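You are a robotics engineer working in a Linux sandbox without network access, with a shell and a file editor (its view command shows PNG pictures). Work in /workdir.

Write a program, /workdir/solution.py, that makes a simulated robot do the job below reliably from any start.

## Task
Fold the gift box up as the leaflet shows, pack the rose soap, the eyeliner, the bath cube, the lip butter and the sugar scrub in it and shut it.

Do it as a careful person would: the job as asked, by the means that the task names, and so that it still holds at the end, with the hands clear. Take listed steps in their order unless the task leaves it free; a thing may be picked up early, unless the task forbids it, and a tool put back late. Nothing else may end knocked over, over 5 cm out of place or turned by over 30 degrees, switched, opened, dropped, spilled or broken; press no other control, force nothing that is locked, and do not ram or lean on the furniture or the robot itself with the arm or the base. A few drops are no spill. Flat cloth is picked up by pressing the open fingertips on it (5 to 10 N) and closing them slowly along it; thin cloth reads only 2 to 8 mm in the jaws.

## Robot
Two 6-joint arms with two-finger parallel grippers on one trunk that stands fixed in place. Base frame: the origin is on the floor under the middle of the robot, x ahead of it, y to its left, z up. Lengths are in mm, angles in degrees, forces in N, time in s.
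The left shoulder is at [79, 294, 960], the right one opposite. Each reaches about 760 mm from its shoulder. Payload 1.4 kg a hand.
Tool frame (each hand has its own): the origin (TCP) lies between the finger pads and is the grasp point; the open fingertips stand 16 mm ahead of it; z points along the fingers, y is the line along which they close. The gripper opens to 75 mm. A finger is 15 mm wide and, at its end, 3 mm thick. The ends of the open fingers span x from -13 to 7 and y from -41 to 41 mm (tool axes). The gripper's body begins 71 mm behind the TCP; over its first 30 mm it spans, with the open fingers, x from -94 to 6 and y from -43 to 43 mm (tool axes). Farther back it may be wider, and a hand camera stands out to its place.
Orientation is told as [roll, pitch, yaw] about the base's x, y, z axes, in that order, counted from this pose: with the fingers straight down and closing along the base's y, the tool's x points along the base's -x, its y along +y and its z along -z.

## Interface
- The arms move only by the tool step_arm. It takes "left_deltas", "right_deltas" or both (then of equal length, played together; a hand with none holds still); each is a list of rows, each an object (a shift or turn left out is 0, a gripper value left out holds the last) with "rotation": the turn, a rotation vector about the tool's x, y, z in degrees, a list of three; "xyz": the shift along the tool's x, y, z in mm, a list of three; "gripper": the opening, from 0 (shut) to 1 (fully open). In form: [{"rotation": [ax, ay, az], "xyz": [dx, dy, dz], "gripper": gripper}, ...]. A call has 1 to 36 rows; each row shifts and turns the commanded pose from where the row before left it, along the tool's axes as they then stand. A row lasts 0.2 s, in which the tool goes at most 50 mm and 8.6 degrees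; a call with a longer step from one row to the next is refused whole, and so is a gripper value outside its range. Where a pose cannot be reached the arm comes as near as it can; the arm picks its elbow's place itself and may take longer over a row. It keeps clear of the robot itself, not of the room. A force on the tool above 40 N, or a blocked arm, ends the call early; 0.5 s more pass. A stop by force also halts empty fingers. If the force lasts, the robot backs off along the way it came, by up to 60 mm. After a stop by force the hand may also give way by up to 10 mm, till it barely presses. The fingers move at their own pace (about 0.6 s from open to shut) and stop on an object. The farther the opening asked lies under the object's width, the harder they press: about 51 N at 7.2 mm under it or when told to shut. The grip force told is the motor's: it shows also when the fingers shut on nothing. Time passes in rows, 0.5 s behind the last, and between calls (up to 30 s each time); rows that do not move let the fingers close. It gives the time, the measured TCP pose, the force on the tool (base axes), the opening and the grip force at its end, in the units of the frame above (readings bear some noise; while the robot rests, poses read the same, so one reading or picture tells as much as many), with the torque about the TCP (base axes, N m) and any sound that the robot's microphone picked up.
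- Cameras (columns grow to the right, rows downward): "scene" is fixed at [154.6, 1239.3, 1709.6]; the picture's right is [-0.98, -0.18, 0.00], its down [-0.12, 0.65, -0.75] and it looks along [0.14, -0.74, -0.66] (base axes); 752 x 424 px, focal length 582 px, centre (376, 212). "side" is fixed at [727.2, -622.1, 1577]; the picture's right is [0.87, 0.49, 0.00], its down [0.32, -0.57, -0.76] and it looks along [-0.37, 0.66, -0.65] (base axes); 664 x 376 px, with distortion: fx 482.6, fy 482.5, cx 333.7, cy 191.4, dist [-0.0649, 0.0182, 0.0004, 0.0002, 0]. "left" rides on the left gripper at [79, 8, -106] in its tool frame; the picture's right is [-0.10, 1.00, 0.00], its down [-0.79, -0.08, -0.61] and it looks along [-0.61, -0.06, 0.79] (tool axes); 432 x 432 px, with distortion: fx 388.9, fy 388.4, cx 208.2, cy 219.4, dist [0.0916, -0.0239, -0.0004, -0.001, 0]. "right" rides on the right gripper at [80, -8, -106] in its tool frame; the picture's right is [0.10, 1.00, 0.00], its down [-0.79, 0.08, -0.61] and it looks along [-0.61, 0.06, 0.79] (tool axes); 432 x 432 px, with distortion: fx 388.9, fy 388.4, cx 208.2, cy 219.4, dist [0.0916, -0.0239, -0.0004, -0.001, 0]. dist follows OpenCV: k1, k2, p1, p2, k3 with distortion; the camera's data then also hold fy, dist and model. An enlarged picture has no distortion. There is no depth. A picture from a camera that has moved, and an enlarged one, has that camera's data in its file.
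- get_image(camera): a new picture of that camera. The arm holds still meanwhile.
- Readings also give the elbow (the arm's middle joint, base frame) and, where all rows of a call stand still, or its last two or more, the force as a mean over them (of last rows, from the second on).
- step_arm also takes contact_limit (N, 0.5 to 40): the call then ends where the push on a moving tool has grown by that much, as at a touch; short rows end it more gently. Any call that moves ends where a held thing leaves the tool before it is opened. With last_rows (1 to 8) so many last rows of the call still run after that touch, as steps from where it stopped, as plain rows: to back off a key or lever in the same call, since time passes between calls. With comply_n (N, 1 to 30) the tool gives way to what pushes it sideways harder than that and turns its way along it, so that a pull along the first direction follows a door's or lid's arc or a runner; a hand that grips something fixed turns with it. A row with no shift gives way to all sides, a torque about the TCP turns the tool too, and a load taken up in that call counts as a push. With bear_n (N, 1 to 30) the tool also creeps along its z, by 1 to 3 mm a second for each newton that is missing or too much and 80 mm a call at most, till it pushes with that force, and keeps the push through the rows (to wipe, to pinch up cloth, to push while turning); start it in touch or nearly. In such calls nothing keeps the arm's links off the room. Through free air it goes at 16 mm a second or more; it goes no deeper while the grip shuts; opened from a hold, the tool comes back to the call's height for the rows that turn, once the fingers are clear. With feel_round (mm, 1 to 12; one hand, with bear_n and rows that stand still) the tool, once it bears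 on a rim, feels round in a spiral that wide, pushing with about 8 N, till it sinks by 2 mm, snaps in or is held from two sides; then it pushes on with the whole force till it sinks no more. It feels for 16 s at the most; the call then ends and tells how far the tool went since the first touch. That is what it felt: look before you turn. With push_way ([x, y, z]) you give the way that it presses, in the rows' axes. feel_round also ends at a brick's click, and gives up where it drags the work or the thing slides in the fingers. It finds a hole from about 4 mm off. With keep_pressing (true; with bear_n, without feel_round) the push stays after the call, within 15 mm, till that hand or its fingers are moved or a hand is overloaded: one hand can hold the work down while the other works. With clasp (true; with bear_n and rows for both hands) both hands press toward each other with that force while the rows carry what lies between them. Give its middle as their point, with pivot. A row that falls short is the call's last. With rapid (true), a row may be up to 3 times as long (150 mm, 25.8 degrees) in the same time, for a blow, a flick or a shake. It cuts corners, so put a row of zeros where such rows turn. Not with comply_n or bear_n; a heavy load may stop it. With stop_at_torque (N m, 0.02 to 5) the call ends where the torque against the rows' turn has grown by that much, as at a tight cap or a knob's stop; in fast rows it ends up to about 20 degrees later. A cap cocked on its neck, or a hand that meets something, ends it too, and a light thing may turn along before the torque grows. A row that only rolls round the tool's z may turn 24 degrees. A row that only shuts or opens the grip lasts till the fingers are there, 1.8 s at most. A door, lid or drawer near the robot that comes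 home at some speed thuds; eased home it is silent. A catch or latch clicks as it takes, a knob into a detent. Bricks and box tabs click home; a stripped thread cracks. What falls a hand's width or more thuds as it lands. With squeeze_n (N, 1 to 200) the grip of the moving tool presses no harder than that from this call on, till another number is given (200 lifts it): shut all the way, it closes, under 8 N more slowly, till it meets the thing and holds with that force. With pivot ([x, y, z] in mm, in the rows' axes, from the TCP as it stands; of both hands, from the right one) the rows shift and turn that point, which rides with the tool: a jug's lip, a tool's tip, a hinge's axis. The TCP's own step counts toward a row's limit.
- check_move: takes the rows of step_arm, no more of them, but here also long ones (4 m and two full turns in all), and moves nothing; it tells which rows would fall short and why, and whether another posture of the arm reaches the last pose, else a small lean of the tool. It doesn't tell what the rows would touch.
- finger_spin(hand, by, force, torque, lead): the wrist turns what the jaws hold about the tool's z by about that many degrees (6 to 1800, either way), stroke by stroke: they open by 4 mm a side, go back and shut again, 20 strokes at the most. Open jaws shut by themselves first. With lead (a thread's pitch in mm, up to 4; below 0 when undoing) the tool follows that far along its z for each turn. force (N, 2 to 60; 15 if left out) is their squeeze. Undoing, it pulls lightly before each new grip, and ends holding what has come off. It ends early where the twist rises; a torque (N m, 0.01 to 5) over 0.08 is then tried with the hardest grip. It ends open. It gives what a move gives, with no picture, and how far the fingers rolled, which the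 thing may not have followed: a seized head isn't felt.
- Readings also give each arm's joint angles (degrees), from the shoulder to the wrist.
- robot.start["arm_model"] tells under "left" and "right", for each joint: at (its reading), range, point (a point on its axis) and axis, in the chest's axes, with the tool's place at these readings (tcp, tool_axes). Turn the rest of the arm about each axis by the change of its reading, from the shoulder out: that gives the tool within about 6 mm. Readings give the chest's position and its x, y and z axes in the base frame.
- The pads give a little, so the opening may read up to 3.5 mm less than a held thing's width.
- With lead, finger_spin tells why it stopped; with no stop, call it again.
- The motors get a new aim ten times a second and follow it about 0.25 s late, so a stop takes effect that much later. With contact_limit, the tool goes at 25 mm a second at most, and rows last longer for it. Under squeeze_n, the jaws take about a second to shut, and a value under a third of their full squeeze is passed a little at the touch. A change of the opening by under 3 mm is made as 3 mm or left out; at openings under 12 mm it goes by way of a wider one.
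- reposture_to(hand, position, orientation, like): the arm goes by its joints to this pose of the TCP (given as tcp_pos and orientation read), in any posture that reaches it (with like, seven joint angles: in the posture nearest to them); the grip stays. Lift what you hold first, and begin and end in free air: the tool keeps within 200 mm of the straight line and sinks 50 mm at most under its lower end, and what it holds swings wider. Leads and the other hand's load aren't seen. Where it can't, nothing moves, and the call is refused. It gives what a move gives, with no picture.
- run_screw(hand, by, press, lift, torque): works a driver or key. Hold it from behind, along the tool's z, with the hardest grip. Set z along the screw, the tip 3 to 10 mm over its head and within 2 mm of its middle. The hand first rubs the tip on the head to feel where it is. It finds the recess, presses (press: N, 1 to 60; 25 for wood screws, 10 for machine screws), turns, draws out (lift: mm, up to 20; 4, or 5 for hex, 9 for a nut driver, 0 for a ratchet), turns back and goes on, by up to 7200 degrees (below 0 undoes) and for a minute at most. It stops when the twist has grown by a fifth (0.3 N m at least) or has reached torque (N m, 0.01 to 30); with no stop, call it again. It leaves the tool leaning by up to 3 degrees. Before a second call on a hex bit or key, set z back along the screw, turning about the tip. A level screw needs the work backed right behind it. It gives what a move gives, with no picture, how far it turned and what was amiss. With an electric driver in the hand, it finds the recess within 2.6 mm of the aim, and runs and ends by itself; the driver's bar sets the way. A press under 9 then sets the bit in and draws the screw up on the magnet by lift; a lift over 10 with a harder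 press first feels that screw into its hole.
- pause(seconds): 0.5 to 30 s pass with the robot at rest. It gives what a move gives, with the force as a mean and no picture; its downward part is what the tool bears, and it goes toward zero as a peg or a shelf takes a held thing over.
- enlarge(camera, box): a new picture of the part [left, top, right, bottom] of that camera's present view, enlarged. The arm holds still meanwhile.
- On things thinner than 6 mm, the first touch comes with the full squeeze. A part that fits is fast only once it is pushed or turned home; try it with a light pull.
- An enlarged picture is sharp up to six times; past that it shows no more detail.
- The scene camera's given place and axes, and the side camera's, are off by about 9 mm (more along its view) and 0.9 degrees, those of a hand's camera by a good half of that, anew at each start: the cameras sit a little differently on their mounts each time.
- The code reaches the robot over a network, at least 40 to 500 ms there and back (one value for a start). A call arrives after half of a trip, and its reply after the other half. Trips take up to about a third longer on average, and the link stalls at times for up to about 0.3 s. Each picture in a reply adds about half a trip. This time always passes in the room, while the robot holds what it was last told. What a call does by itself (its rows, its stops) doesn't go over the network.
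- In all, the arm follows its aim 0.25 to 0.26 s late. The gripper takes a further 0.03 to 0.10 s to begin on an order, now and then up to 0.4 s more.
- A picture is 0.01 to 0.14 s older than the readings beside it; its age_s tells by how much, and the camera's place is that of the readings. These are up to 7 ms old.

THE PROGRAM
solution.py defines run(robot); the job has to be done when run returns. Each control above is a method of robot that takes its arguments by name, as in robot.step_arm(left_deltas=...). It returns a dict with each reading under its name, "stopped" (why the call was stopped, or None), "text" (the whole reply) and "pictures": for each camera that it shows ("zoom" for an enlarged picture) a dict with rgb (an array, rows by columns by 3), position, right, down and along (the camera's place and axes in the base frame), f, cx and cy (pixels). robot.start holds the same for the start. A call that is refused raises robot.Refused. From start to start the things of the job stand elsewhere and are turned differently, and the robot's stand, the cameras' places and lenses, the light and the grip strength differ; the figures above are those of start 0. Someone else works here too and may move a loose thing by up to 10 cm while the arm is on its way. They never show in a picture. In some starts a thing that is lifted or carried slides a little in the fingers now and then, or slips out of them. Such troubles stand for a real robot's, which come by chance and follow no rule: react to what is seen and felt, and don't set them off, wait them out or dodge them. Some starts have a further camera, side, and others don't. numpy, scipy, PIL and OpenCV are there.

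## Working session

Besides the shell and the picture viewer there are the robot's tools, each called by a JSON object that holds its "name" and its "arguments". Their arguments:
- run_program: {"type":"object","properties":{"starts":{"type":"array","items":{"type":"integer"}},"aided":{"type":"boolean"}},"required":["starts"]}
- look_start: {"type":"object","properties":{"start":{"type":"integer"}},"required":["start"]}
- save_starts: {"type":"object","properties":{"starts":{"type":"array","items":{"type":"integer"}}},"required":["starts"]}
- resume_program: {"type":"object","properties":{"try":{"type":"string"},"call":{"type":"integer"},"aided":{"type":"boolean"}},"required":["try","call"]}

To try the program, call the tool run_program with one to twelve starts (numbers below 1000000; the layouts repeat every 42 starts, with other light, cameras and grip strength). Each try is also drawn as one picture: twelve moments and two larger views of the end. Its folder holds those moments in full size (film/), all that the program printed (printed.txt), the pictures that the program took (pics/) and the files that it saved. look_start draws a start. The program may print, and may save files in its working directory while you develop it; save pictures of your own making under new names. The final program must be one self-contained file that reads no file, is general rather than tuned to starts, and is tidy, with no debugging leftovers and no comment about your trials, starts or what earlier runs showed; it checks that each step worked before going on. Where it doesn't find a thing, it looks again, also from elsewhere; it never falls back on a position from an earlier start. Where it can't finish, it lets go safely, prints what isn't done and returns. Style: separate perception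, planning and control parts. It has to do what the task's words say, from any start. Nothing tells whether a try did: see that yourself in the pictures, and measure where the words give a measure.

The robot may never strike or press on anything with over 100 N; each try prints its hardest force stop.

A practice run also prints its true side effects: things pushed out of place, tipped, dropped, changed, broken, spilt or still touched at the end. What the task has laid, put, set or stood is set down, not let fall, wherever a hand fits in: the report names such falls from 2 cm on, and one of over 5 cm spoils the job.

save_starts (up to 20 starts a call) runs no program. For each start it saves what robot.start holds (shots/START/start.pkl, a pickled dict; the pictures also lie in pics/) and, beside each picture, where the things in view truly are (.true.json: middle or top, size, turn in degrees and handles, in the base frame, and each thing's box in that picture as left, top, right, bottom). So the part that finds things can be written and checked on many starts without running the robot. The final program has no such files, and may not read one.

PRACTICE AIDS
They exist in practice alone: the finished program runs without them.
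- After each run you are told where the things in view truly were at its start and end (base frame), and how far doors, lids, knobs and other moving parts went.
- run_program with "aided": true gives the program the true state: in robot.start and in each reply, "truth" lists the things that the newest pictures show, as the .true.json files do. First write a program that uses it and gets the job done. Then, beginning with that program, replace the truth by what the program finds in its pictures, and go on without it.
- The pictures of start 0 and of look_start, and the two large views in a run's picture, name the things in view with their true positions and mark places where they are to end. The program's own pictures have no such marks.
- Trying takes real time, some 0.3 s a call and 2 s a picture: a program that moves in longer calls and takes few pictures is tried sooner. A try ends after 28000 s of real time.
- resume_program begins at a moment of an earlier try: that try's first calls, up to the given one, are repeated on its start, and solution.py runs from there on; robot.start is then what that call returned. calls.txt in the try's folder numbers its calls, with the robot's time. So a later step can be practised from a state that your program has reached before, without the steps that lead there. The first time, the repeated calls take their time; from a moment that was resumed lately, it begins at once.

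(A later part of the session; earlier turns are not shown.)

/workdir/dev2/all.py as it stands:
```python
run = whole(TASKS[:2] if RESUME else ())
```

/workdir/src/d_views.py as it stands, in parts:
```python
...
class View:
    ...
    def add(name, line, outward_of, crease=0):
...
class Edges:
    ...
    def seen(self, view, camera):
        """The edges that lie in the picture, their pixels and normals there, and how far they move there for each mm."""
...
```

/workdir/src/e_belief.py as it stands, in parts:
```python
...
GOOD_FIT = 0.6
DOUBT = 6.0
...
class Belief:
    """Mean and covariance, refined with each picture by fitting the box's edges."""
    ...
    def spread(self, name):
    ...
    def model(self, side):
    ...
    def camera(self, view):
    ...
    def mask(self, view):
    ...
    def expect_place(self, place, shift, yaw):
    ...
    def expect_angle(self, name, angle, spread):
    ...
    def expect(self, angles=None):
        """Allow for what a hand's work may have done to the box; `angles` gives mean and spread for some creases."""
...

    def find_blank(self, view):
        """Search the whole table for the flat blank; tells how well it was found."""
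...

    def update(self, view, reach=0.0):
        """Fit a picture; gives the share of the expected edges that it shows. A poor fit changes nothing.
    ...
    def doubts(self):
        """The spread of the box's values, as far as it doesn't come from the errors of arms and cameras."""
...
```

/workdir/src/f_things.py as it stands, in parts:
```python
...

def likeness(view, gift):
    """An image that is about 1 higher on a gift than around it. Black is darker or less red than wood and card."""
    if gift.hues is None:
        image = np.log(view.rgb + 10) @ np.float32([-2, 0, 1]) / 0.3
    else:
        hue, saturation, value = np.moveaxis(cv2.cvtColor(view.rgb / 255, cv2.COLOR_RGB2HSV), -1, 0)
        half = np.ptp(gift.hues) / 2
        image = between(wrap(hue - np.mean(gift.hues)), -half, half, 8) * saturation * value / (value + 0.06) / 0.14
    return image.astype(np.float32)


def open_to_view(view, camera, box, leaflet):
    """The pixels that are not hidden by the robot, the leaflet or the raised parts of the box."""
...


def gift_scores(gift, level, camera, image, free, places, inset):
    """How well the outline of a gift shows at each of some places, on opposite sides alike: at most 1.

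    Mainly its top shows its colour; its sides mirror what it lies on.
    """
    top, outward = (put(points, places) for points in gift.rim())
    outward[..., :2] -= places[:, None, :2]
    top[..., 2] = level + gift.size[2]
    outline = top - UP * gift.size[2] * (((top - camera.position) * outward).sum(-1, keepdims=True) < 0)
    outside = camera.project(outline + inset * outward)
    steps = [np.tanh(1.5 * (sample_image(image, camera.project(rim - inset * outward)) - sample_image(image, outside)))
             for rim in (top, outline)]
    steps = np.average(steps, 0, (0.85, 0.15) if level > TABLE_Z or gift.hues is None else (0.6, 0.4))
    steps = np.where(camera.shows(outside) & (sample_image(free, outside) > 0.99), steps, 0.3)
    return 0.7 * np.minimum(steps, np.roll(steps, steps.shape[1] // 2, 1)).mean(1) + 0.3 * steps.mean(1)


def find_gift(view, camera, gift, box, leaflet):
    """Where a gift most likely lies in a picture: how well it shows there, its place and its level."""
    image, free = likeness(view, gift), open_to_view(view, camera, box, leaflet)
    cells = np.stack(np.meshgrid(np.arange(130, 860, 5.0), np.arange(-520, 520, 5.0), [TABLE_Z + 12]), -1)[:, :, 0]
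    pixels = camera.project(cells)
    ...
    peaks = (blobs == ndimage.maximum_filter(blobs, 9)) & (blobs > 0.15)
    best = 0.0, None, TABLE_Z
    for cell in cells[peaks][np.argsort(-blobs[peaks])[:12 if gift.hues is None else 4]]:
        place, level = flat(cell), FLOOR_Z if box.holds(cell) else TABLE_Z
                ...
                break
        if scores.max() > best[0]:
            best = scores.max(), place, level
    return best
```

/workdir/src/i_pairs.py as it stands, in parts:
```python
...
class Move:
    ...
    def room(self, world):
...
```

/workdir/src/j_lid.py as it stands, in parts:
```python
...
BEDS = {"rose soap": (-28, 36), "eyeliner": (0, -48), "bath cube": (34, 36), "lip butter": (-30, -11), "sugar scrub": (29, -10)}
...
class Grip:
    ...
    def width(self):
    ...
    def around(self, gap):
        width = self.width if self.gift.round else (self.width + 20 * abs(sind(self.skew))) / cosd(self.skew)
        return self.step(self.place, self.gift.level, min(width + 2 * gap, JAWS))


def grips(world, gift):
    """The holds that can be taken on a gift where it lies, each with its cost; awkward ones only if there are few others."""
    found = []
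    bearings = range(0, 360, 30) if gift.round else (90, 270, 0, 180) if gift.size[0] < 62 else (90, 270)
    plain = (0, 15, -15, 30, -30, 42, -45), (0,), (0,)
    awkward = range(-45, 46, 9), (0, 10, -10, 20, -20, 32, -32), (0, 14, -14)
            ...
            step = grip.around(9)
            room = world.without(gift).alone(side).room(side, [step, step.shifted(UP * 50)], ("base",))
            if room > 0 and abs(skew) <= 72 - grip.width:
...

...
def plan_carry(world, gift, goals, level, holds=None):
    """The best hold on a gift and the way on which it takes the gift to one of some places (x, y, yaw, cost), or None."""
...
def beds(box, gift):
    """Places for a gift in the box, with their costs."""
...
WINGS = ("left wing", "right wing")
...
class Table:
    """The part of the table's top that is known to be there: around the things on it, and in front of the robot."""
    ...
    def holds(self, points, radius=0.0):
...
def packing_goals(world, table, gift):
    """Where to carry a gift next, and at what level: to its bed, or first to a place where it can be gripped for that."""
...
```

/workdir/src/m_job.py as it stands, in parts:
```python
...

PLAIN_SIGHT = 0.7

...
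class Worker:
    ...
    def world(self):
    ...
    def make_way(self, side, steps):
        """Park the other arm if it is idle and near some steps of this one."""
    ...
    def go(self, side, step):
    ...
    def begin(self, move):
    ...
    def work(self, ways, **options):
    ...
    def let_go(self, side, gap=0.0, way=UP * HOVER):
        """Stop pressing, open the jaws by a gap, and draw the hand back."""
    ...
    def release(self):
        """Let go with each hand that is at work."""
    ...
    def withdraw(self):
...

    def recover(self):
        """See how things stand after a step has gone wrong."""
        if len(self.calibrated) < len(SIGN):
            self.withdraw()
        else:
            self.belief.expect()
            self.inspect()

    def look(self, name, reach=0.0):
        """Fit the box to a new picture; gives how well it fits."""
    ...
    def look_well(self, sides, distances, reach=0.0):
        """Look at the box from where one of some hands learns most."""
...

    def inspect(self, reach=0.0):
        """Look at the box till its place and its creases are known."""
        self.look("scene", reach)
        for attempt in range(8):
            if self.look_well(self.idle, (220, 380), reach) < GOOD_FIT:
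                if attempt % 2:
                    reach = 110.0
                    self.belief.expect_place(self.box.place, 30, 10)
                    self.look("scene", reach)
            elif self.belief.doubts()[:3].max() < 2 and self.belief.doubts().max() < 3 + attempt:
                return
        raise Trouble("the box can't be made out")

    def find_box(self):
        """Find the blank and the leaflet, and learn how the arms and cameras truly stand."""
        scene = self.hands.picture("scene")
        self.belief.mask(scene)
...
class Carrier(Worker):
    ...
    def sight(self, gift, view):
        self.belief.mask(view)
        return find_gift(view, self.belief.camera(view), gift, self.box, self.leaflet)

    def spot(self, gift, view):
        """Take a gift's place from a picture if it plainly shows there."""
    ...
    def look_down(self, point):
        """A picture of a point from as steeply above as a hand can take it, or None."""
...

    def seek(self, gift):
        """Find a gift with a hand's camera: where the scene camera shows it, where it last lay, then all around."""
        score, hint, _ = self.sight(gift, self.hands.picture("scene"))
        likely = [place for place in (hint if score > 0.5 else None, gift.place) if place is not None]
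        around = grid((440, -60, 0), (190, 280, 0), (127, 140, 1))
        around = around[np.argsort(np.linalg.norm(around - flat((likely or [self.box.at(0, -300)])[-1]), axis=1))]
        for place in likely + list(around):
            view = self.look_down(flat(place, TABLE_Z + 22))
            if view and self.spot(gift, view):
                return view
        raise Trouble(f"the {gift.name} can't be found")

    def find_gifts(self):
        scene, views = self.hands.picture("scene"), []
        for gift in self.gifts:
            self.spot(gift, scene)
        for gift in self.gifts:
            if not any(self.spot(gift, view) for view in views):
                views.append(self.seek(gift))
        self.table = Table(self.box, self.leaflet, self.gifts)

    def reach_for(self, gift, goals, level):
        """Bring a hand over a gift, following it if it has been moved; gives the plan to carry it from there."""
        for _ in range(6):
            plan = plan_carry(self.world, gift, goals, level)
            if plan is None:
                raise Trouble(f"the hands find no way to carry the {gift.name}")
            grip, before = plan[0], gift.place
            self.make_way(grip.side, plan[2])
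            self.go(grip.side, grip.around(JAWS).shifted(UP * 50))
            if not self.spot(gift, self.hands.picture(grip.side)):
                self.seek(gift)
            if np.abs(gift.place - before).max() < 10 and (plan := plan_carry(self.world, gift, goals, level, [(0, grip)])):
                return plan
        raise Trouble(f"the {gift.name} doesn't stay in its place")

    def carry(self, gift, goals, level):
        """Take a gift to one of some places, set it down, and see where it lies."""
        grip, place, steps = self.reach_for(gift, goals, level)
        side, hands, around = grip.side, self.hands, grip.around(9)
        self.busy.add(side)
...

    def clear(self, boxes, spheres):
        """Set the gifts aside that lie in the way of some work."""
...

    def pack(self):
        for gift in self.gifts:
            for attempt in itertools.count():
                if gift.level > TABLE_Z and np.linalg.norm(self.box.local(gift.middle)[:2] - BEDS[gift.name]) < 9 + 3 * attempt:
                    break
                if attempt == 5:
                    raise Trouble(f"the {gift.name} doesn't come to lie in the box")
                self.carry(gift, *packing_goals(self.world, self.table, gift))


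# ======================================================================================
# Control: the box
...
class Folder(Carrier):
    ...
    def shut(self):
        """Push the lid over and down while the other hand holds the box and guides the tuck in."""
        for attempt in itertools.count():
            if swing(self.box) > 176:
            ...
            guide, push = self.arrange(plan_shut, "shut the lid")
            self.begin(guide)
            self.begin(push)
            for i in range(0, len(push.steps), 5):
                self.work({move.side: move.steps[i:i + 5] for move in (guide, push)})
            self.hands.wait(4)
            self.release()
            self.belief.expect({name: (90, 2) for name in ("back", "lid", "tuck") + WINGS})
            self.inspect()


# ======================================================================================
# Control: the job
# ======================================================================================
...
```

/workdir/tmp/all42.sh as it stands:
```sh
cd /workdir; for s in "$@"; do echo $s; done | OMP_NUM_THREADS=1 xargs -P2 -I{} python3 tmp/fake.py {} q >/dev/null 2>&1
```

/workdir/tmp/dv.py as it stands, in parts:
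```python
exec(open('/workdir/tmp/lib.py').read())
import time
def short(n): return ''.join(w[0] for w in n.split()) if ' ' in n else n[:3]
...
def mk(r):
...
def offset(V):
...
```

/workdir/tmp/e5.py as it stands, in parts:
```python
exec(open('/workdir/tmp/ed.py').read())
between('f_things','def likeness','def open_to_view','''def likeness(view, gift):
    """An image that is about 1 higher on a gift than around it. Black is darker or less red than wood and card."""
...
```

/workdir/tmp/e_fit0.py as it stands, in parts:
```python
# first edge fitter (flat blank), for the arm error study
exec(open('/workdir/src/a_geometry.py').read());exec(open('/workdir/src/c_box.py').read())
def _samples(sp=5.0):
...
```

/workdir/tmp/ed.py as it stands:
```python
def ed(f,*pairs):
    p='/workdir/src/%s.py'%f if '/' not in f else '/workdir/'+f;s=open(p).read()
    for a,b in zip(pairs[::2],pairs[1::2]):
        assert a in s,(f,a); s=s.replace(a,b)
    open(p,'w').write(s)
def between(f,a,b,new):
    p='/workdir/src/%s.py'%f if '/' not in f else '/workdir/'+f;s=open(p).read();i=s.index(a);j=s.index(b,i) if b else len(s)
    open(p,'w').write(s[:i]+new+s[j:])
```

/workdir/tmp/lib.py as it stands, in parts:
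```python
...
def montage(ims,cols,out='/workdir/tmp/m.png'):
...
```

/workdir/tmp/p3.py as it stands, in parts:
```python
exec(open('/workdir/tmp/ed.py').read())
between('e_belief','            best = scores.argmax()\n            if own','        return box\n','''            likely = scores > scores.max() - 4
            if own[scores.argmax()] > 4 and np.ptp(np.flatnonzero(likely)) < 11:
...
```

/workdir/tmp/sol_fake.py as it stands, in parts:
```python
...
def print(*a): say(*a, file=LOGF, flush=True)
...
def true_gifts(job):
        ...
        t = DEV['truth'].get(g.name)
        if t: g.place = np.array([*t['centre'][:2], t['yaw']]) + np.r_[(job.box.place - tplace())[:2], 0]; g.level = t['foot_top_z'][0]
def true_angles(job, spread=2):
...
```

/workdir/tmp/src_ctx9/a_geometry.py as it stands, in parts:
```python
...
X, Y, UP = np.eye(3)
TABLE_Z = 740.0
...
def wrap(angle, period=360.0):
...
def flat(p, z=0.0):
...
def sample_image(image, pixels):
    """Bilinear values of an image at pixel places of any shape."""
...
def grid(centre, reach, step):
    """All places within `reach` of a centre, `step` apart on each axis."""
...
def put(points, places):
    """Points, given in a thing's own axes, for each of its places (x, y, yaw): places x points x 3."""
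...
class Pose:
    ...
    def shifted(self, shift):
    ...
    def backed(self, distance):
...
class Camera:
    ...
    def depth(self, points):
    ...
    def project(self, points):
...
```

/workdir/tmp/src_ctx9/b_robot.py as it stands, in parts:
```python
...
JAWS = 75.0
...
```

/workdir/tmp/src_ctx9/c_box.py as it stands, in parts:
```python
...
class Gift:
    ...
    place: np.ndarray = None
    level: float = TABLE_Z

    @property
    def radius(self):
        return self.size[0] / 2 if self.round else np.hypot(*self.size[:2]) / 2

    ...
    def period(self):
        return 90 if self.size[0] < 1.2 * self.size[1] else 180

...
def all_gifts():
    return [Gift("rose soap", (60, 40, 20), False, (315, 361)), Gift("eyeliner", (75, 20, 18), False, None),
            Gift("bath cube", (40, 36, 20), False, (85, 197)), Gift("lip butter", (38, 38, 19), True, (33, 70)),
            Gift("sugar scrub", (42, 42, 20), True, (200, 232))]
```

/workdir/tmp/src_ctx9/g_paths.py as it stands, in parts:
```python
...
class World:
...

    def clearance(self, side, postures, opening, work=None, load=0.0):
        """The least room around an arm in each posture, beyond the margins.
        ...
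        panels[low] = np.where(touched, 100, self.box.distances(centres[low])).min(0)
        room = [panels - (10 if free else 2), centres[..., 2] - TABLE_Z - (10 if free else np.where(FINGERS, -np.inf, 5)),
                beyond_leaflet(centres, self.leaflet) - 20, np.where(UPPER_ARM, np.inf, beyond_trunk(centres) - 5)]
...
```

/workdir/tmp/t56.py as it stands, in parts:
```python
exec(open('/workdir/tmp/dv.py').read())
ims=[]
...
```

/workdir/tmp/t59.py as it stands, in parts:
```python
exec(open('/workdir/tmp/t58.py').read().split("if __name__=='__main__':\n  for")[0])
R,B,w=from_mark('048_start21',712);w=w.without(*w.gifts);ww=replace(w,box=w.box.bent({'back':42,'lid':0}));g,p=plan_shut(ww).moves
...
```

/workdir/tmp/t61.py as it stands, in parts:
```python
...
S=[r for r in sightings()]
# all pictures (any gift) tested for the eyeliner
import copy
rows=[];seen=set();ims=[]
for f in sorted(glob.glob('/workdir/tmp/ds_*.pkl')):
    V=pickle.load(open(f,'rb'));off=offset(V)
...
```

```bash
cd /workdir && cp -r src tmp/src_ctx11 && cat > tmp/p4.py <<'E'
exec(open('/workdir/tmp/ed.py').read())
between('m_job','    def inspect(self','    def find_box','''    def inspect(self, reach=0.0):
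        """Look at the box till its place and its creases are known. Creases that weren't worked on may stay hidden."""
        belief = self.belief
        worked = belief.doubts()[3:] > 3
        self.look("scene", reach)
        for attempt in range(8):
            if self.look_well(self.idle, (220, 380), reach) < GOOD_FIT:
                if attempt % 2:
                    reach = 110.0
                    belief.expect_place(self.box.place, 30, 10)
                    self.look("scene", reach)
            elif belief.doubts()[:3].max() < 2 and (belief.doubts()[3:] * (worked | (attempt < 3))).max() < min(3 + attempt, DOUBT):
                return belief.drop_doubts()
        raise Trouble("the box can't be made out")

''')
ed('e_belief','''    def find_blank(self''','''    def drop_doubts(self):
        """Take the creases that no picture has shown to be as they were."""
        for name in NAMES[1:]:
            if self.spread(name) > 2.5:
                self.expect_angle(name, self.box[name], 2.5)

    def find_blank(self''')
ed('f_things','''def find_gift(view, camera, gift, box, leaflet):
    """Where a gift most likely lies in a picture: how well it shows there, its place and its level."""
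    image, free = likeness(view, gift), open_to_view(view, camera, box, leaflet)
''','''def lettering(view, camera, gift, place, level):
    """How plainly light letters show on a black gift's top, which tells it from a shadow or a gap: 0 to 1."""
    middle = put(grid((0, 0, level + gift.size[2]), (22, 3, 0), (1, 1, 1)), place)
    tones = np.log(sample_image(view.tone, camera.project(middle)) + 10)
    return np.interp(np.ptp(np.percentile(tones, (30, 95))), (0.1, 0.3), (0, 1))


def find_gift(view, camera, gift, world):
    """Where a gift most likely lies in a picture: how well it shows there, its place and its level."""
    box = world.box
    image, free = likeness(view, gift), open_to_view(view, camera, box, world.leaflet)
''','''    best = 0.0, None, TABLE_Z
''','''    for other in world.without(gift).gifts if gift.hues is None else ():
        peaks &= other.distance(cells) > 4
    best = 0.0, None, TABLE_Z
''','''        if scores.max() > best[0]:
            best = scores.max(), place, level
''','''        score = scores.max() * (1 if gift.hues else 0.65 + 0.35 * lettering(view, camera, gift, place, level))
        if gift.place is not None and np.linalg.norm((place - gift.place)[:2]) < 15:
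            score += 0.2
        if score > best[0]:
            best = score, place, level
''')
E
python3 tmp/p4.py && cat > tmp/t60.py <<'E'
# gift sightings replay: every picture x every gift
exec(open('/workdir/tmp/dv.py').read())
def sightings():
    out=[]
    for f in sorted(glob.glob('/workdir/tmp/ds_*.pkl')):
        V=pickle.load(open(f,'rb'));off=offset(V);seen=set()
        TS={g.name:[x['truth'][g.name] for x in V if g.name in x['truth']] for g in all_gifts()}
        for r in V:
            if 'gift' not in r: continue
            near={n:min(ts,key=lambda t:abs(t['call']-r['call']+.1)) for n,ts in TS.items() if ts}
            for n in {r['gift'],'eyeliner'}:
                if n in near and (n,r['call']) not in seen: seen.add((n,r['call']));out.append(dict(r,gift=n,t=near[n],near=near,off=off))
    return out
def gift_of(r): return next(g for g in all_gifts() if g.name==r['gift'])
def tpl(r,t): return np.array([*t['centre'][:2],t['yaw']])+r['off']*[1,1,0]
def ev(r):
    v,B,rgb=mk(r);B.mask(v);cam=B.camera(v);g=gift_of(r)
    W=World(B.box,r['leaflet'],[replace(o,place=tpl(r,r['near'][o.name])) for o in all_gifts() if o.name in r['near'] and o.name!=g.name],0,0,0,0)
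    sc,p,lv=find_gift(v,cam,g,W)
    tp=tpl(r,r['t']);rim=put(g.rim()[0],tp)+UP*r['t']['foot_top_z'][1];px=cam.project(rim)
    vis=(cam.shows(px)*sample_image(open_to_view(v,cam,B.box,r['leaflet']),px)).mean()
    err=np.r_[p[:2]-tp[:2],0 if g.round else wrap(p[2]-tp[2],g.period)] if p is not None else np.ones(3)*999
    return sc,err,vis,p,lv,tp
def crop(r,res,k=2,n=64):
    v,B,rgb=mk(r);cam=B.camera(v);g=gift_of(r);sc,err,vis,p,lv,tp=res
    c=cam.project(flat(tp if vis>.3 and sc<.6 or p is None else p,750)).astype(int).clip(0,cam.size-1)
    if r['name']=='scene': k,n=5,26
    else: k,n=1,130
    im=cv2.resize(np.pad(rgb,((n,n),(n,n),(0,0)))[c[1]:c[1]+2*n,c[0]:c[0]+2*n],None,fx=k,fy=k)
    if p is not None:
        for q in cam.project(put(g.rim()[0],p)+UP*(lv+g.size[2])): cv2.circle(im,((q-c+n+.5)*k).astype(int),1,(0,255,0),-1)
    cv2.putText(im,'%s #%d %.2f v%.1f e%d'%(r['run'].replace('_start','/'),r['call'],sc,vis,np.hypot(*err[:2])),(2,12),0,.45,(255,255,0));return im
if __name__=='__main__':
    S=[r for r in sightings() if len(sys.argv)<2 or short(r['gift']) in sys.argv[1:]];t=time.time();Rs=[ev(r) for r in S];print(len(S),time.time()-t);ims=[]
    for g in all_gifts():
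        for cam in('scene','hand'):
            X_=[(r,x) for r,x in zip(S,Rs) if r['gift']==g.name and (r['name']=='scene')==(cam=='scene')]
            ok=lambda x:np.hypot(*x[1][:2])<30
            print(short(g.name),cam,len(X_),'true low',sorted(int(100*x[0]) for r,x in X_ if ok(x) and x[2]>.9)[:7],'partly',sorted(int(100*x[0]) for r,x in X_ if ok(x) and x[2]<=.9)[:7],'false',sorted(int(100*x[0]) for r,x in X_ if not ok(x))[-5:],'missed',sum(1 for r,x in X_ if not ok(x) and x[2]>.9),'err',np.percentile([np.abs(x[1]) for r,x in X_ if ok(x) and x[0]>.5] or [np.zeros(3)],90,axis=0))
            ims+=[crop(r,x) for r,x in X_ if cam=='hand' and ((x[2]>.9 and (x[0]<.65 or not ok(x))) or (not ok(x) and x[0]>.55))]
    print(len(ims));montage(ims[:24],6)
E
OMP_NUM_THREADS=1 python3 tmp/t60.py
```

```text
511 123.48734140396118
rs scene 24 true low [95, 95, 99, 99, 99, 99, 99] partly [39, 39, 85, 85] false [40, 40, 44, 45, 45] missed 0 err [5.4 2.7 3. ]
rs hand 46 true low [42, 69, 73, 76, 80, 86, 95] partly [36, 40, 70, 84] false [35, 35, 36, 40, 55] missed 0 err [3.4 2.5 0.9]
eye scene 58 true low [88, 90, 91, 91, 91, 92, 92] partly [60, 81, 92] false [90, 91, 91, 91, 92] missed 7 err [ 7.5 15.1 11.4]
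eye hand 233 true low [51, 60, 64, 65, 68, 71, 73] partly [35, 36, 36, 37, 40, 42, 43] false [62, 64, 67, 71, 72] missed 0 err [6.  4.2 2.9]
bc scene 23 true low [63, 78, 82, 88, 91, 91, 92] partly [33] false [53, 58, 63, 67, 72] missed 0 err [2.5 3.7 7. ]
bc hand 48 true low [31, 39, 39, 39, 40, 44, 58] partly [33, 34, 35, 37, 37, 38, 47] false [0, 0, 0, 0, 46] missed 0 err [2.5 2.8 1.4]
lb scene 15 true low [93, 99, 99, 99] partly [39, 78] false [34, 34, 36, 47, 59] missed 0 err [8.9 5.1 0. ]
lb hand 26 true low [88, 89, 89, 89, 89, 99, 99] partly [33, 40, 44] false [0, 0, 0, 0, 0] missed 0 err [2.4 1.6 0. ]
ss scene 14 true low [99, 99, 99, 99, 99, 99] partly [37, 83] false [24, 30, 32, 34, 36] missed 0 err [2.9 2.  0. ]
ss hand 24 true low [48, 76, 81, 81, 83, 84, 89] partly [41, 42, 79] false [0, 14, 17, 18, 32] missed 0 err [1.2 1.7 0. ]
25
```

View /workdir/tmp/m.png

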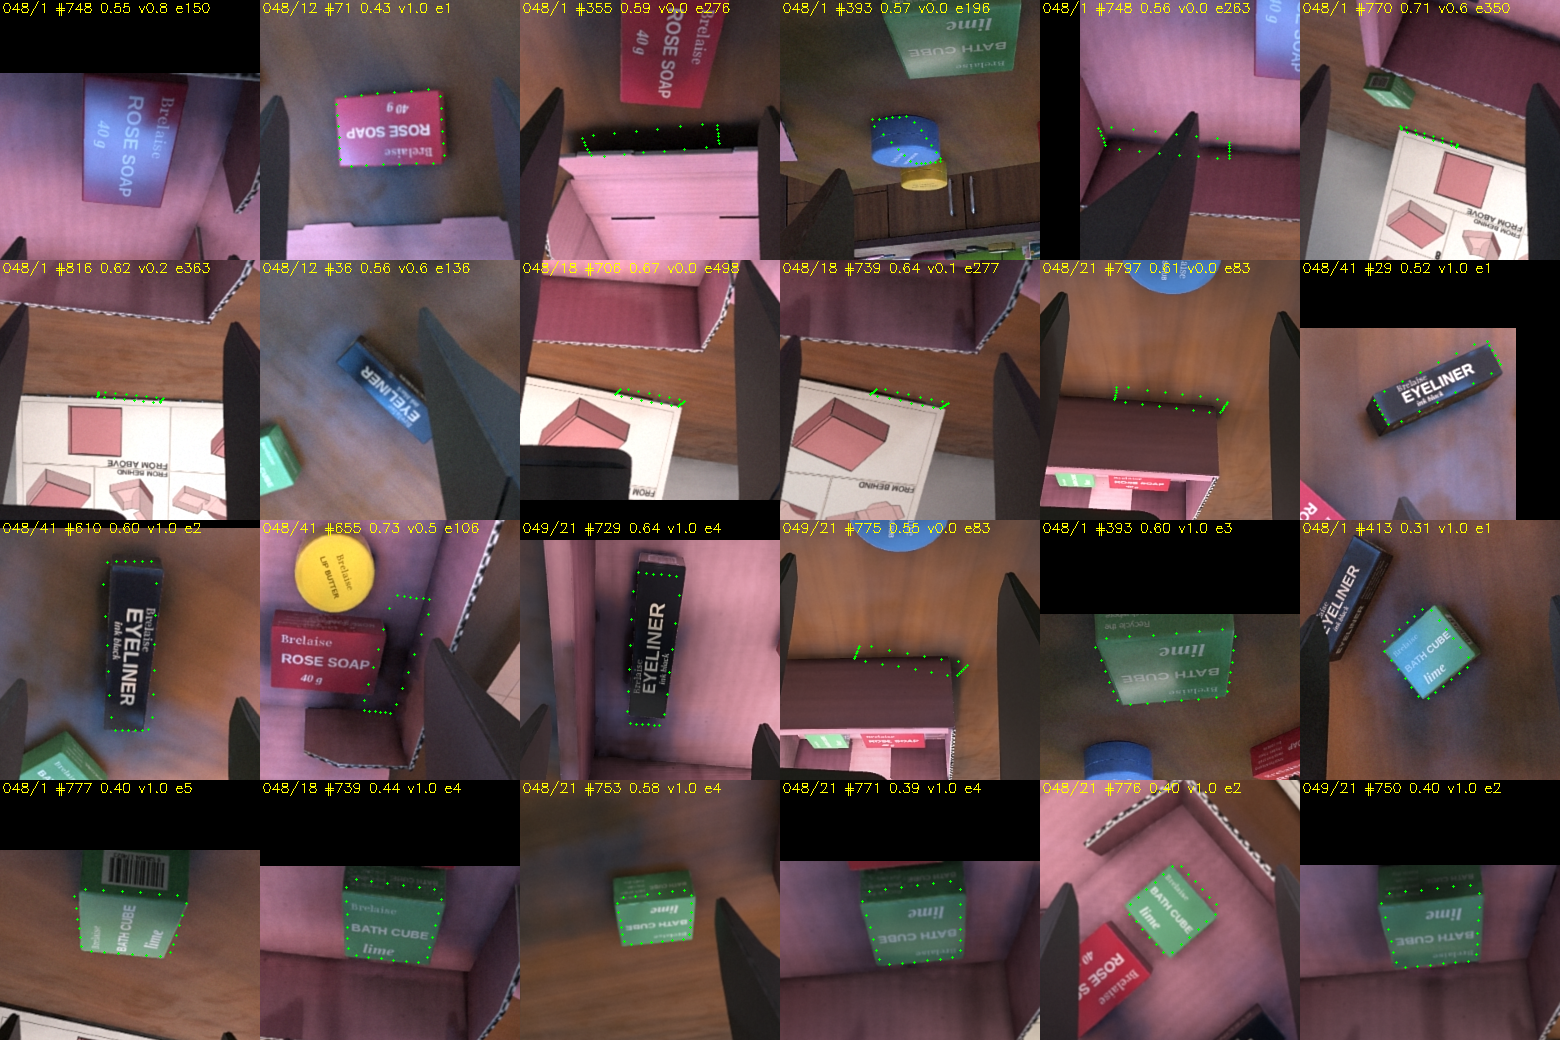

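```bash
cd /workdir && cat > tmp/t62.py <<'E'
__name__='x';exec(open('/workdir/tmp/t60.py').read())
S=sightings();ims=[]
for run,c,n in(('048_start21',776,'bath cube'),('048_start12',71,'rose soap'),('048_start1',413,'bath cube'),('048_start41',29,'eyeliner'),('048_start41',610,'eyeliner'),('049_start21',729,'eyeliner')):
    r=next(r for r in S if r['run']==run and r['call']==c and r['gift']==n);x=ev(r)
    v,B,rgb=mk(r);B.mask(v);cam=B.camera(v);g=gift_of(r);im=likeness(v,g);free=open_to_view(v,cam,B.box,r['leaflet'])
    print(n,x[0],[gift_scores(g,x[4],cam,im,free,np.array([x[3]]),i)*100 for i in(.7,1,1.5,2.5,4)],cam.depth(flat(x[3],750))/cam.focal[0])
    ims+=[rgb,np.dstack([np.clip((im-np.median(im))*40+50,0,255)]*2+[free*100]).astype(np.uint8)]
montage([cv2.resize(i,None,fx=.7,fy=.7) for i in ims],4)
E
OMP_NUM_THREADS=1 python3 tmp/t62.py
```

```text
bath cube 0.40361672143141425 [array([29.5]), array([42.3]), array([52.3]), array([54.2]), array([90.4])] 0.5960496070833794
rose soap 0.4286512021223704 [array([42.]), array([43.]), array([43.3]), array([43.3]), array([45.6])] 0.5822261383228159
bath cube 0.31358355977882935 [array([28.6]), array([30.1]), array([30.1]), array([40.9]), array([60.7])] 0.5762393868818484
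eyeliner 0.5197162328911751 [array([47.8]), array([52.1]), array([51.7]), array([46.4]), array([56.7])] 0.6086916279953132
eyeliner 0.6035548332706093 [array([58.1]), array([63.5]), array([69.8]), array([63.3]), array([64.2])] 0.4480570213203382
eyeliner 0.6407088542046646 [array([46.4]), array([54.1]), array([73.8]), array([76.8]), array([73.1])] 0.5096492774331989
```

View /workdir/tmp/m.png

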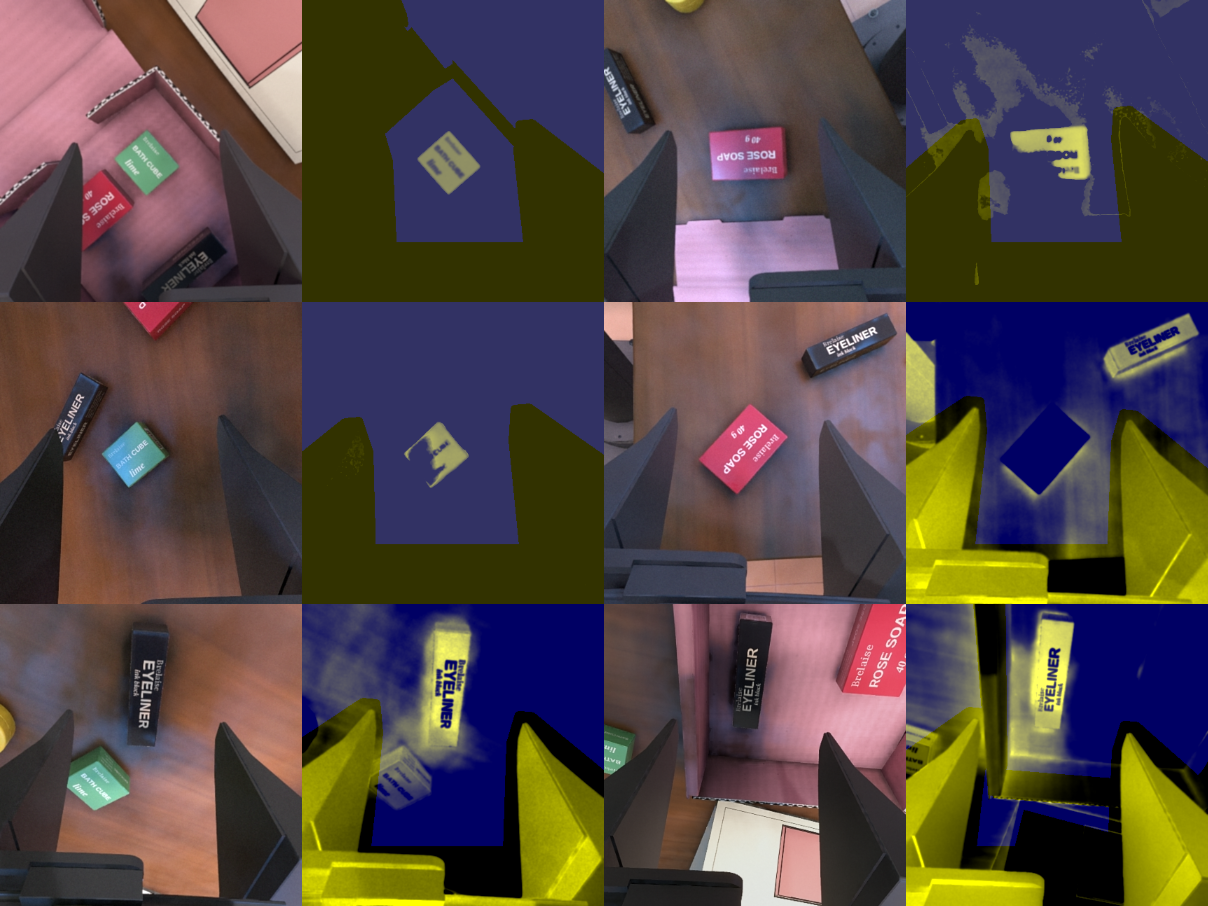

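```bash
cd /workdir && cat > tmp/p5.py <<'E'
exec(open('/workdir/tmp/ed.py').read())
ed('c_box','(40, 36, 20), False, (85, 197)','(38, 38, 20), False, (85, 200)','(60, 40, 20), False, (315, 361)','(60, 40, 20), False, (305, 361)',
 'return 90 if self.size[0] < 1.2 * self.size[1] else 180','return 90 if self.size[0] == self.size[1] else 180')
between('f_things','def likeness','def open_to_view','''def likeness(view, gift):
    """An image that is about 1 higher on a gift than around it. Black is darker or less red than wood and card."""
    if gift.hues is None:
        return np.log(view.rgb + 10) @ np.float32([-2, 0, 1]) / 0.4
    hue, saturation, value = np.moveaxis(cv2.cvtColor(view.rgb / 255, cv2.COLOR_RGB2HSV), -1, 0)
    half = np.ptp(gift.hues) / 2
    return between(wrap(hue - np.mean(gift.hues)), -half, half, 8) * saturation * value / (value + 0.06) / 0.14


''')
between('f_things','def gift_scores','def lettering','''def gift_scores(gift, level, camera, image, free, places, inset):
    """How well the outline of a gift shows at each of some places, on opposite sides alike: at most 1.

    The image holds the likeness and the three colours. Mainly a gift's top shows its colour, as its sides mirror what
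    it lies on; where glare hides that colour, any change of colour counts in part.
    """
    top, outward = (put(points, places) for points in gift.rim())
    outward[..., :2] -= places[:, None, :2]
    top[..., 2] = level + gift.size[2]
    outline = top - UP * gift.size[2] * (((top - camera.position) * outward).sum(-1, keepdims=True) < 0)
    outside = camera.project(outline + inset * outward)
    changes = np.array([sample_image(image, camera.project(rim - inset * outward)) for rim in (top, outline)]) - sample_image(image, outside)
    steps = np.maximum(np.tanh(1.5 * changes[..., 0]), 0.6 * np.tanh(3 * np.abs(changes[..., 1:]).max(-1) - 0.3))
    steps = np.average(steps, 0, (0.85, 0.15) if level > TABLE_Z or gift.hues is None else (0.6, 0.4))
    steps = np.where(camera.shows(outside) & (sample_image(free, outside) > 0.99), steps, 0.3)
    return 0.7 * np.minimum(steps, np.roll(steps, steps.shape[1] // 2, 1)).mean(1) + 0.3 * steps.mean(1)


''')
between('f_things','def find_gift',None,'''def find_gift(view, camera, gift, world):
    """Where a gift most likely lies in a picture: how well it shows there, its place and its level.

    It counts in a place's favour if the gift last lay there.
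    """
    image = np.dstack([likeness(view, gift), np.log(view.rgb + 10)]).astype(np.float32)
    free, others = open_to_view(view, camera, world.box, world.leaflet), world.without(gift)
    cells = np.stack(np.meshgrid(np.arange(130, 860, 5.0), np.arange(-520, 520, 5.0), [TABLE_Z + 12]), -1)[:, :, 0]
    pixels = camera.project(cells)
    seen = camera.shows(pixels) * (camera.depth(cells) > 40) * sample_image(free, pixels)
    values = sample_image(cv2.blur(image[..., 0], (5, 5)), pixels)
    near, around = (ndimage.gaussian_filter(values * seen, size) / (ndimage.gaussian_filter(seen, size) + 1e-6)
                    for size in (gift.size[1] / 15, gift.size[1] / 5 + 2))
    blobs = (near - around) * seen
    peaks = (blobs == ndimage.maximum_filter(blobs, 9)) & (blobs > 0.15)
    best = 0.0, None, TABLE_Z
    for cell in cells[peaks][np.argsort(-blobs[peaks])[:4 if gift.hues else 12]]:
        place, level = flat(cell), FLOOR_Z if world.box.holds(cell) else TABLE_Z
        pixel = camera.depth(cell) / camera.focal[0]
        for inset, reach, step, sweep, turning in ((4, 0.45 * gift.size[0], 4, 90, 10), (2.5, 6, 2, 12, 4), (1.8, 2.1, 0.7, 4, 1)):
            places = grid(place, (reach, reach, 0 if gift.round else sweep), (step, step, turning))
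            scores = gift_scores(gift, level, camera, image, free, places, max(inset, 1.6 * pixel))
            weights = np.exp(100 * (scores - scores.max())) * (np.abs(places[:, 2] - places[scores.argmax(), 2]) < 25)
            place = weights @ places / weights.sum()
            if scores.max() < 0.4:
                break
        score = scores.max() * (1 if gift.hues else 0.65 + 0.35 * lettering(view, camera, gift, place, level))
        if gift.place is not None and np.linalg.norm((place - gift.place)[:2]) < 15:
            score += 0.2
        if score > best[0] and others.beyond_things(flat(place, level + 18)) > 6:
            best = score, place, level
    return best
''')
ed('g_paths','''    def clearance(self''','''    def beyond_things(self, point):
        return min(self.box.distances(point[None]).min(), beyond_leaflet(point, self.leaflet) - 20,
                   *[gift.distance(point) for gift in self.gifts])

    def clearance(self''')
E
python3 tmp/p5.py; (OMP_NUM_THREADS=1 python3 tmp/t60.py rs bc lb ss | grep -v "^eye" &  OMP_NUM_THREADS=1 python3 tmp/t60.py eye | grep "^eye\|^[0-9]"; wait)
```

```text
220 16.62868070602417
rs scene 24 true low [95, 95, 99, 99, 99, 99, 99] partly [39, 39, 84, 85] false [39, 39, 39, 40, 40] missed 0 err [5.4 2.8 3. ]
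rs hand 46 true low [70, 74, 80, 81, 89, 98, 99] partly [36, 40, 72, 89] false [38, 39, 45, 48, 59] missed 0 err [3.4 2.8 1.3]
bc scene 23 true low [64, 83, 90, 90, 92, 92, 95] partly [34, 79] false [53, 57, 63, 64, 71] missed 0 err [ 2.4  3.4 13.5]
bc hand 48 true low [51, 68, 69, 69, 69, 70, 89] partly [33, 34, 38, 39, 46, 53, 63] false [0, 0, 0, 0, 51] missed 0 err [3.3 3.7 2.6]
lb scene 15 true low [93, 99, 99, 99] partly [38, 77] false [37, 39, 42, 47, 59] missed 0 err [8.8 4.6 0. ]
lb hand 26 true low [94, 94, 94, 95, 95, 99, 99] partly [33, 44, 48] false [0, 0, 0, 0, 0] missed 0 err [2.5 1.9 0. ]
ss scene 14 true low [99, 99, 99, 99, 99, 99] partly [37, 83] false [25, 31, 34, 34, 38] missed 0 err [2.9 1.9 0. ]
ss hand 24 true low [79, 85, 92, 92, 93, 93, 98] partly [44, 45, 79] false [0, 0, 0, 0, 36] missed 0 err [1.2 1.9 0. ]
2
291 135.49175691604614
eye scene 58 true low [68, 70, 70, 72, 73, 73, 78] partly [48, 70, 79, 89] false [82, 84, 84, 85, 88] missed 0 err [ 5.6 13.3  4.9]
eye hand 233 true low [69, 73, 74, 78, 80, 80, 81] partly [38, 40, 43, 46, 46, 47, 47] false [63, 64, 64, 64, 76] missed 0 err [6.8 5.1 4.2]
19
```

```bash
cd /workdir && cat > tmp/p6.py <<'E'
exec(open('/workdir/tmp/ed.py').read())
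ed('c_box','''    level: float = TABLE_Z

    @property
    def radius''','''    level: float = TABLE_Z
    set_down: bool = False

    @property
    def radius''')
ed('g_paths','TABLE_Z - (10 if free else','TABLE_Z - (28 if free else')
ed('j_lid','''        return self.step(self.place, self.gift.level, min(width + 2 * gap, JAWS))
''','''        return self.step(self.place, self.gift.level, min(width + 2 * gap, JAWS))

    @property
    def lookout(self):
        """The step at which the open hand points at the gift from above the box's walls."""
        pose = self.around(0).pose
        return Step(pose.backed(-45 / pose.axes[2, 2]).shifted(UP * 12), JAWS)
''','''room(side, [step, step.shifted(UP * 50)], ("base",))''','''room(side, [step, step.shifted(UP * 35), grip.lookout], ("base",))''')
ed('m_job','PLAIN_SIGHT = 0.7','FAINT_SIGHT, PLAIN_SIGHT = 0.45, 0.72',
'''    def recover(self):
        """See how things stand after a step has gone wrong."""
        if len(self.calibrated) < len(SIGN):
            self.withdraw()
        else:
            self.belief.expect()
            self.inspect()

''','',
'gift, self.box, self.leaflet)','gift, self.world)')
between('m_job','    def seek(self','    def clear(self','''    def seek(self, gift):
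        """Find a gift with a hand's camera: where the scene camera shows it, where it last lay, then all around.

        What shows off the point looked at is looked at once more, from another side.
        """
        score, hint, _ = self.sight(gift, self.hands.picture("scene"))
        likely = [place for place in (hint if score > FAINT_SIGHT else None, gift.place) if place is not None]
        around = grid((440, -60, 0), (190, 280, 0), (127, 140, 1))
        around = around[np.argsort(np.linalg.norm(around - flat((likely or [self.box.at(0, -300)])[-1]), axis=1))]
        for point in likely + list(around):
            for _ in range(2):
                view = self.look_down(flat(point, TABLE_Z + 22))
                score, place, level = self.sight(gift, view) if view else (0, None, None)
                if score < FAINT_SIGHT:
                    break
                if score > PLAIN_SIGHT and np.linalg.norm((place - point)[:2]) < 30:
                    return gift.found(place, level)
                point = place
        raise Trouble(f"the {gift.name} can't be found")

    def find_gifts(self):
        """Find the gifts that aren't packed; the black one last, as the others may be taken for it."""
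        for gift in sorted(self.gifts, key=lambda gift: gift.hues is None):
            if gift.level == TABLE_Z:
                self.seek(gift)
        self.table = self.table or Table(self.box, self.leaflet, self.gifts)

    def recover(self):
        """See how things stand after a step has gone wrong."""
        self.withdraw()
        if self.table:
            self.belief.expect()
            self.inspect()
            with contextlib.suppress(Trouble):
                self.find_gifts()

    def reach_for(self, gift, goals, level):
        """Bring a hand over a gift, following it if it has been moved; gives the plan to carry it from there."""
        for _ in range(6):
            plan = plan_carry(self.world, gift, goals, level)
            if plan is None:
                raise Trouble(f"the hands find no way to carry the {gift.name}")
            grip, before = plan[0], gift.place
            self.make_way(grip.side, plan[2])
            self.go(grip.side, grip.lookout)
            seen = self.spot(gift, self.hands.picture(grip.side))
            if not seen:
                self.seek(gift)
            if np.abs(gift.place - before).max() < 10 and (plan := plan_carry(self.world, gift, goals, level, [(0, grip)])):
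                if not seen:
                    self.make_way(grip.side, plan[2])
                    self.go(grip.side, grip.lookout)
                return plan
        raise Trouble(f"the {gift.name} doesn't stay in its place")

    def carry(self, gift, goals, level):
        """Take a gift to one of some places, or back if the way is barred; set it down, and see where it lies."""
        grip, place, steps = self.reach_for(gift, goals, level)
        side, hands, around = grip.side, self.hands, grip.around(9)
        shut = replace(around, opening=0)
        self.busy.add(side)
        hands.move(side, around.shifted(UP * 24))
        hands.settle(side, around.shifted(UP * 24))
        gift.set_down = False
        if hands.move(side, around, 8) and hands.follow({side: [shut] * 2}, squeeze_n=14) and hands.width(side) > 10:
            if not hands.insist({side: steps[:-1]}):
                steps, place, level = steps[hands.progress::-1] + [shut], grip.place, gift.level
                hands.insist({side: steps[:-1]})
            if hands.width(side) > 10:
                hands.touch(side, steps[-1])
                gift.place, gift.level, gift.set_down = place, level, True
        self.let_go(side, 9)
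        hands.move(side, replace(grip, skew=0).lookout)
        if not self.spot(gift, hands.picture(side)):
            self.seek(gift)

''')
between('m_job','    def pack(self','\n\n# =====','''    def pack(self):
        """Lay each gift on its bed, where it is clear of the lid's flaps."""
        for gift in self.gifts:
            for attempt in range(6):
                on_bed = np.linalg.norm(self.box.local(gift.middle)[:2] - BEDS[gift.name]) < 9 + 3 * attempt
                if on_bed and gift.set_down or gift.level > TABLE_Z and not plan_carry(self.world, gift, beds(self.box, gift), FLOOR_Z):
                    break
                self.carry(gift, *packing_goals(self.world, self.table, gift))
            if gift.level == TABLE_Z:
                raise Trouble(f"the {gift.name} doesn't come to lie in the box")
''')
between('m_job','''            self.begin(guide)''','\n\n# =====','''            self.begin(guide)
            self.begin(push)
            self.belief.expect({"back": (55, 20), "lid": (40, 30), "tuck": (self.box["tuck"], 20)})
            for i in range(0, len(push.steps), 5):
                self.work({move.side: move.steps[i:i + 5] for move in (guide, push)})
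            self.hands.wait(4)
            self.belief.expect({name: (90, 2) for name in ("back", "lid", "tuck") + WINGS})
            self.release()
            self.withdraw()
            self.hands.wait(30)
            self.inspect()
''')
ed('m_job','guides the tuck in."""\n        for attempt','guides the tuck in; see that it stays."""\n        for attempt')
ed('a_geometry','import copy\n','import contextlib\nimport copy\n')
E
python3 tmp/p6.py && python3 dev2/mk.py all.py && time bash tmp/all42.sh 0 12 13 14 15 26 33 35 39 && python3 tmp/sum42.py 0 12 13 14 15 26 33 35 39; cat tmp/why.py
```

```text
Still running in the background as job /tmp/bash_jobs.1000/82ebf828572e (pid 6047).
```

```bash
cd /workdir; python3 tmp/sum42.py 0 12 13 14 15 26 33 35 39; ps aux | grep fake.py | head; cat tmp/why.py; for s in 0 12 13 14 15; do tail -n 3 tmp/log$s.txt | cut -c1-200; done
```

```text
0 | cc L P355,135,-10 !nd no way to carry the rose soap
12 | cc P355,180,-20 P395,180,0 | | | L P375,45,10 | ccccc | | t831
13 | c P375,225,-10 L P355,135,-10 !nd no way to carry the bath cube
14 c !nd no way to carry the bath cube
15 | !ind no way to carry the eyeliner
26 | !nd no way to carry the bath cube
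33 | c P395,135,-20 | c P395,135,0 | | P415,45,10 | !nd no way to carry the rose soap
35 | P395,225,0
39 |
agent     6054  0.0  0.0   3660  2412 ?        S    03:15   0:00 xargs -P2 -I{} python3 tmp/fake.py {} q
agent     6404  0.0  0.0   4320  2660 ?        S    03:35   0:00 grep fake.py
exec(open('/workdir/tmp/t23.py').read().split('if __name__')[0])
def why(w,side,step,work=()):
    m=w.models[side];q=m.posture(step.pose);c=m.spheres(q,step.opening);out={'joint':2*(joint_room(q)-3)}
    d=w.box.distances(c)-RADII
    for i,n in enumerate(NAMES): out[n]=(d[i][~FINGERS] if n in work else d[i]).min()-2
    out['table']=(c[:,2]-TABLE_Z-RADII)[~FINGERS].min()-5;out['leaf']=(beyond_leaflet(c,w.leaflet)-RADII).min()-20;out['trunk']=(beyond_trunk(c)-RADII)[~UPPER_ARM].min()-5
    for g in w.gifts: out[g.name]=(g.distance(c)-RADII).min()-3
    if w.postures[OTHER[side]] is not None: out['arm']=(between_arms(c,w.models[OTHER[side]].spheres(w.postures[OTHER[side]],w.openings[OTHER[side]]))-RADII).min()
    return {k:int(v) for k,v in out.items() if v<2},q
TROUBLE 243 the hands find no way to carry the rose soap
Not done: fold the ears in, roll the front wall, fold the lid's flaps, fold the back wall up, pack the gifts, shut the lid, draw the hands back. Reason: the hands find no way to carry the rose soap.
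END t400 437,259,-14 
MARK shut 488 t828 389,325,-13 
The box is folded, packed and shut.
END t831 389,325,-13 
TROUBLE 233 the hands find no way to carry the bath cube
Not done: fold the ears in, roll the front wall, fold the lid's flaps, fold the back wall up, pack the gifts, shut the lid, draw the hands back. Reason: the hands find no way to carry the bath cube.
END t379 414,364,-8 
TROUBLE 126 the hands find no way to carry the bath cube
Not done: fold the sides up, fold the ears in, roll the front wall, fold the lid's flaps, fold the back wall up, pack the gifts, shut the lid, draw the hands back. Reason: the hands find no way to car
END t189 480,154,-18 
TROUBLE 153 the hands find no way to carry the eyeliner
Not done: fold the ears in, roll the front wall, fold the lid's flaps, fold the back wall up, pack the gifts, shut the lid, draw the hands back. Reason: the hands find no way to carry the eyeliner.
END t236 384,291,13 
```

```bash
cd /workdir && kill -- -6047; cat tmp/t23.py | head -20; cat > tmp/t63.py <<'E'
exec(open('/workdir/tmp/lib.py').read())
def last(s):
    M=pickle.load(open(f'/workdir/tmp/dev{s}.pkl','rb'))['marks'];R=pickle.loads(M[max(M)]);B=Belief();B.mean=R['mean']
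    gs=all_gifts()
    for g,d in zip(gs,R['gifts']): vars(g).update(d)
    T=Table.__new__(Table);T.reaches=R['table']
    return World(B.box,R['job']['leaflet'],gs,{h:B.model(h) for h in SIGN},{h:PARKED for h in SIGN},{h:75 for h in SIGN},{h:0 for h in SIGN}),T
def plot(w,T,txt):
    im=np.full((520,400,3),255,np.uint8);P=lambda p:np.stack([(np.asarray(p)[...,0]-100)/2,(560-np.asarray(p)[...,1])/2],-1).astype(np.int32)
    pts=grid((500,0,740),(400,560,0),(10,10,1))
    for p in pts[T.holds(pts)]: cv2.circle(im,P(p),1,(200,200,200),-1)
    for n in NAMES: cv2.polylines(im,[P(w.box.corners([n]))],True,(255,0,150))
    cv2.polylines(im,[P(put(LEAFLET,w.leaflet))],True,(0,0,0))
    for g,c in zip(w.gifts,((255,0,0),(0,0,0),(0,200,0),(220,200,0),(0,0,255))):
        cv2.fillConvexPoly(im,cv2.convexHull(P(put(g.rim()[0],g.place))),c);cv2.putText(im,str(len(grips(w,g))),P(g.middle)+[12,0],0,.4,c)
    cv2.putText(im,txt,(3,14),0,.5,(0,0,0));return im
if __name__=='__main__':
    montage([plot(*last(s),str(s)) for s in map(int,sys.argv[1:])],4)
E
python3 tmp/t63.py 0 13 14 15 26 33 35 39
```

```text
exec(open('/workdir/tmp/wl.py').read())
def from_mark(run,n):
    R=pickle.loads(pickle.load(open(f'/workdir/runs/{run}/dev.pkl' if isinstance(run,str) else f'/workdir/tmp/dev{run}.pkl','rb'))['marks'][n]);G=all_gifts()
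    for g,d in zip(G,R['gifts']): vars(g).update(d)
    B=Belief();B.mean,B.covariance=R['mean'],R['cov']
    return R,B,World(B.box,R['job']['leaflet'],G,{h:B.model(h) for h in SIGN},{h:np.delete(np.array(R['reading'][h+'_joint angles']),2) for h in SIGN},R['jaws'],{h:0 for h in SIGN})
if __name__=='__main__' and len(sys.argv)==1:
    R,B,w=from_mark('033_start4',95);print(B.mean[:16]);box=w.box
    hold,move=plan_pair(w,holds_on(box,'right',[('front',u,-120,0) for u in (0,-45,45)],22),[m for s in SIGN for m in ear_pushes(box,s,'left back ear',145)])
    for s in (move.hover,move.steps[0],move.steps[-1]): q=w.models['left'].posture(s.pose,True);print(q,hand_pose('left',q).backed(16).point,w.room('left',[s],move.work))
    fl=FLAPS['right side']
    for flip in (1,-1):
        st=Pry('left',fl,*fl.section(box),40,0,flip);print(st.angle,[w.room('left',[s],('base','right side')) for s in st.key_steps()])
```

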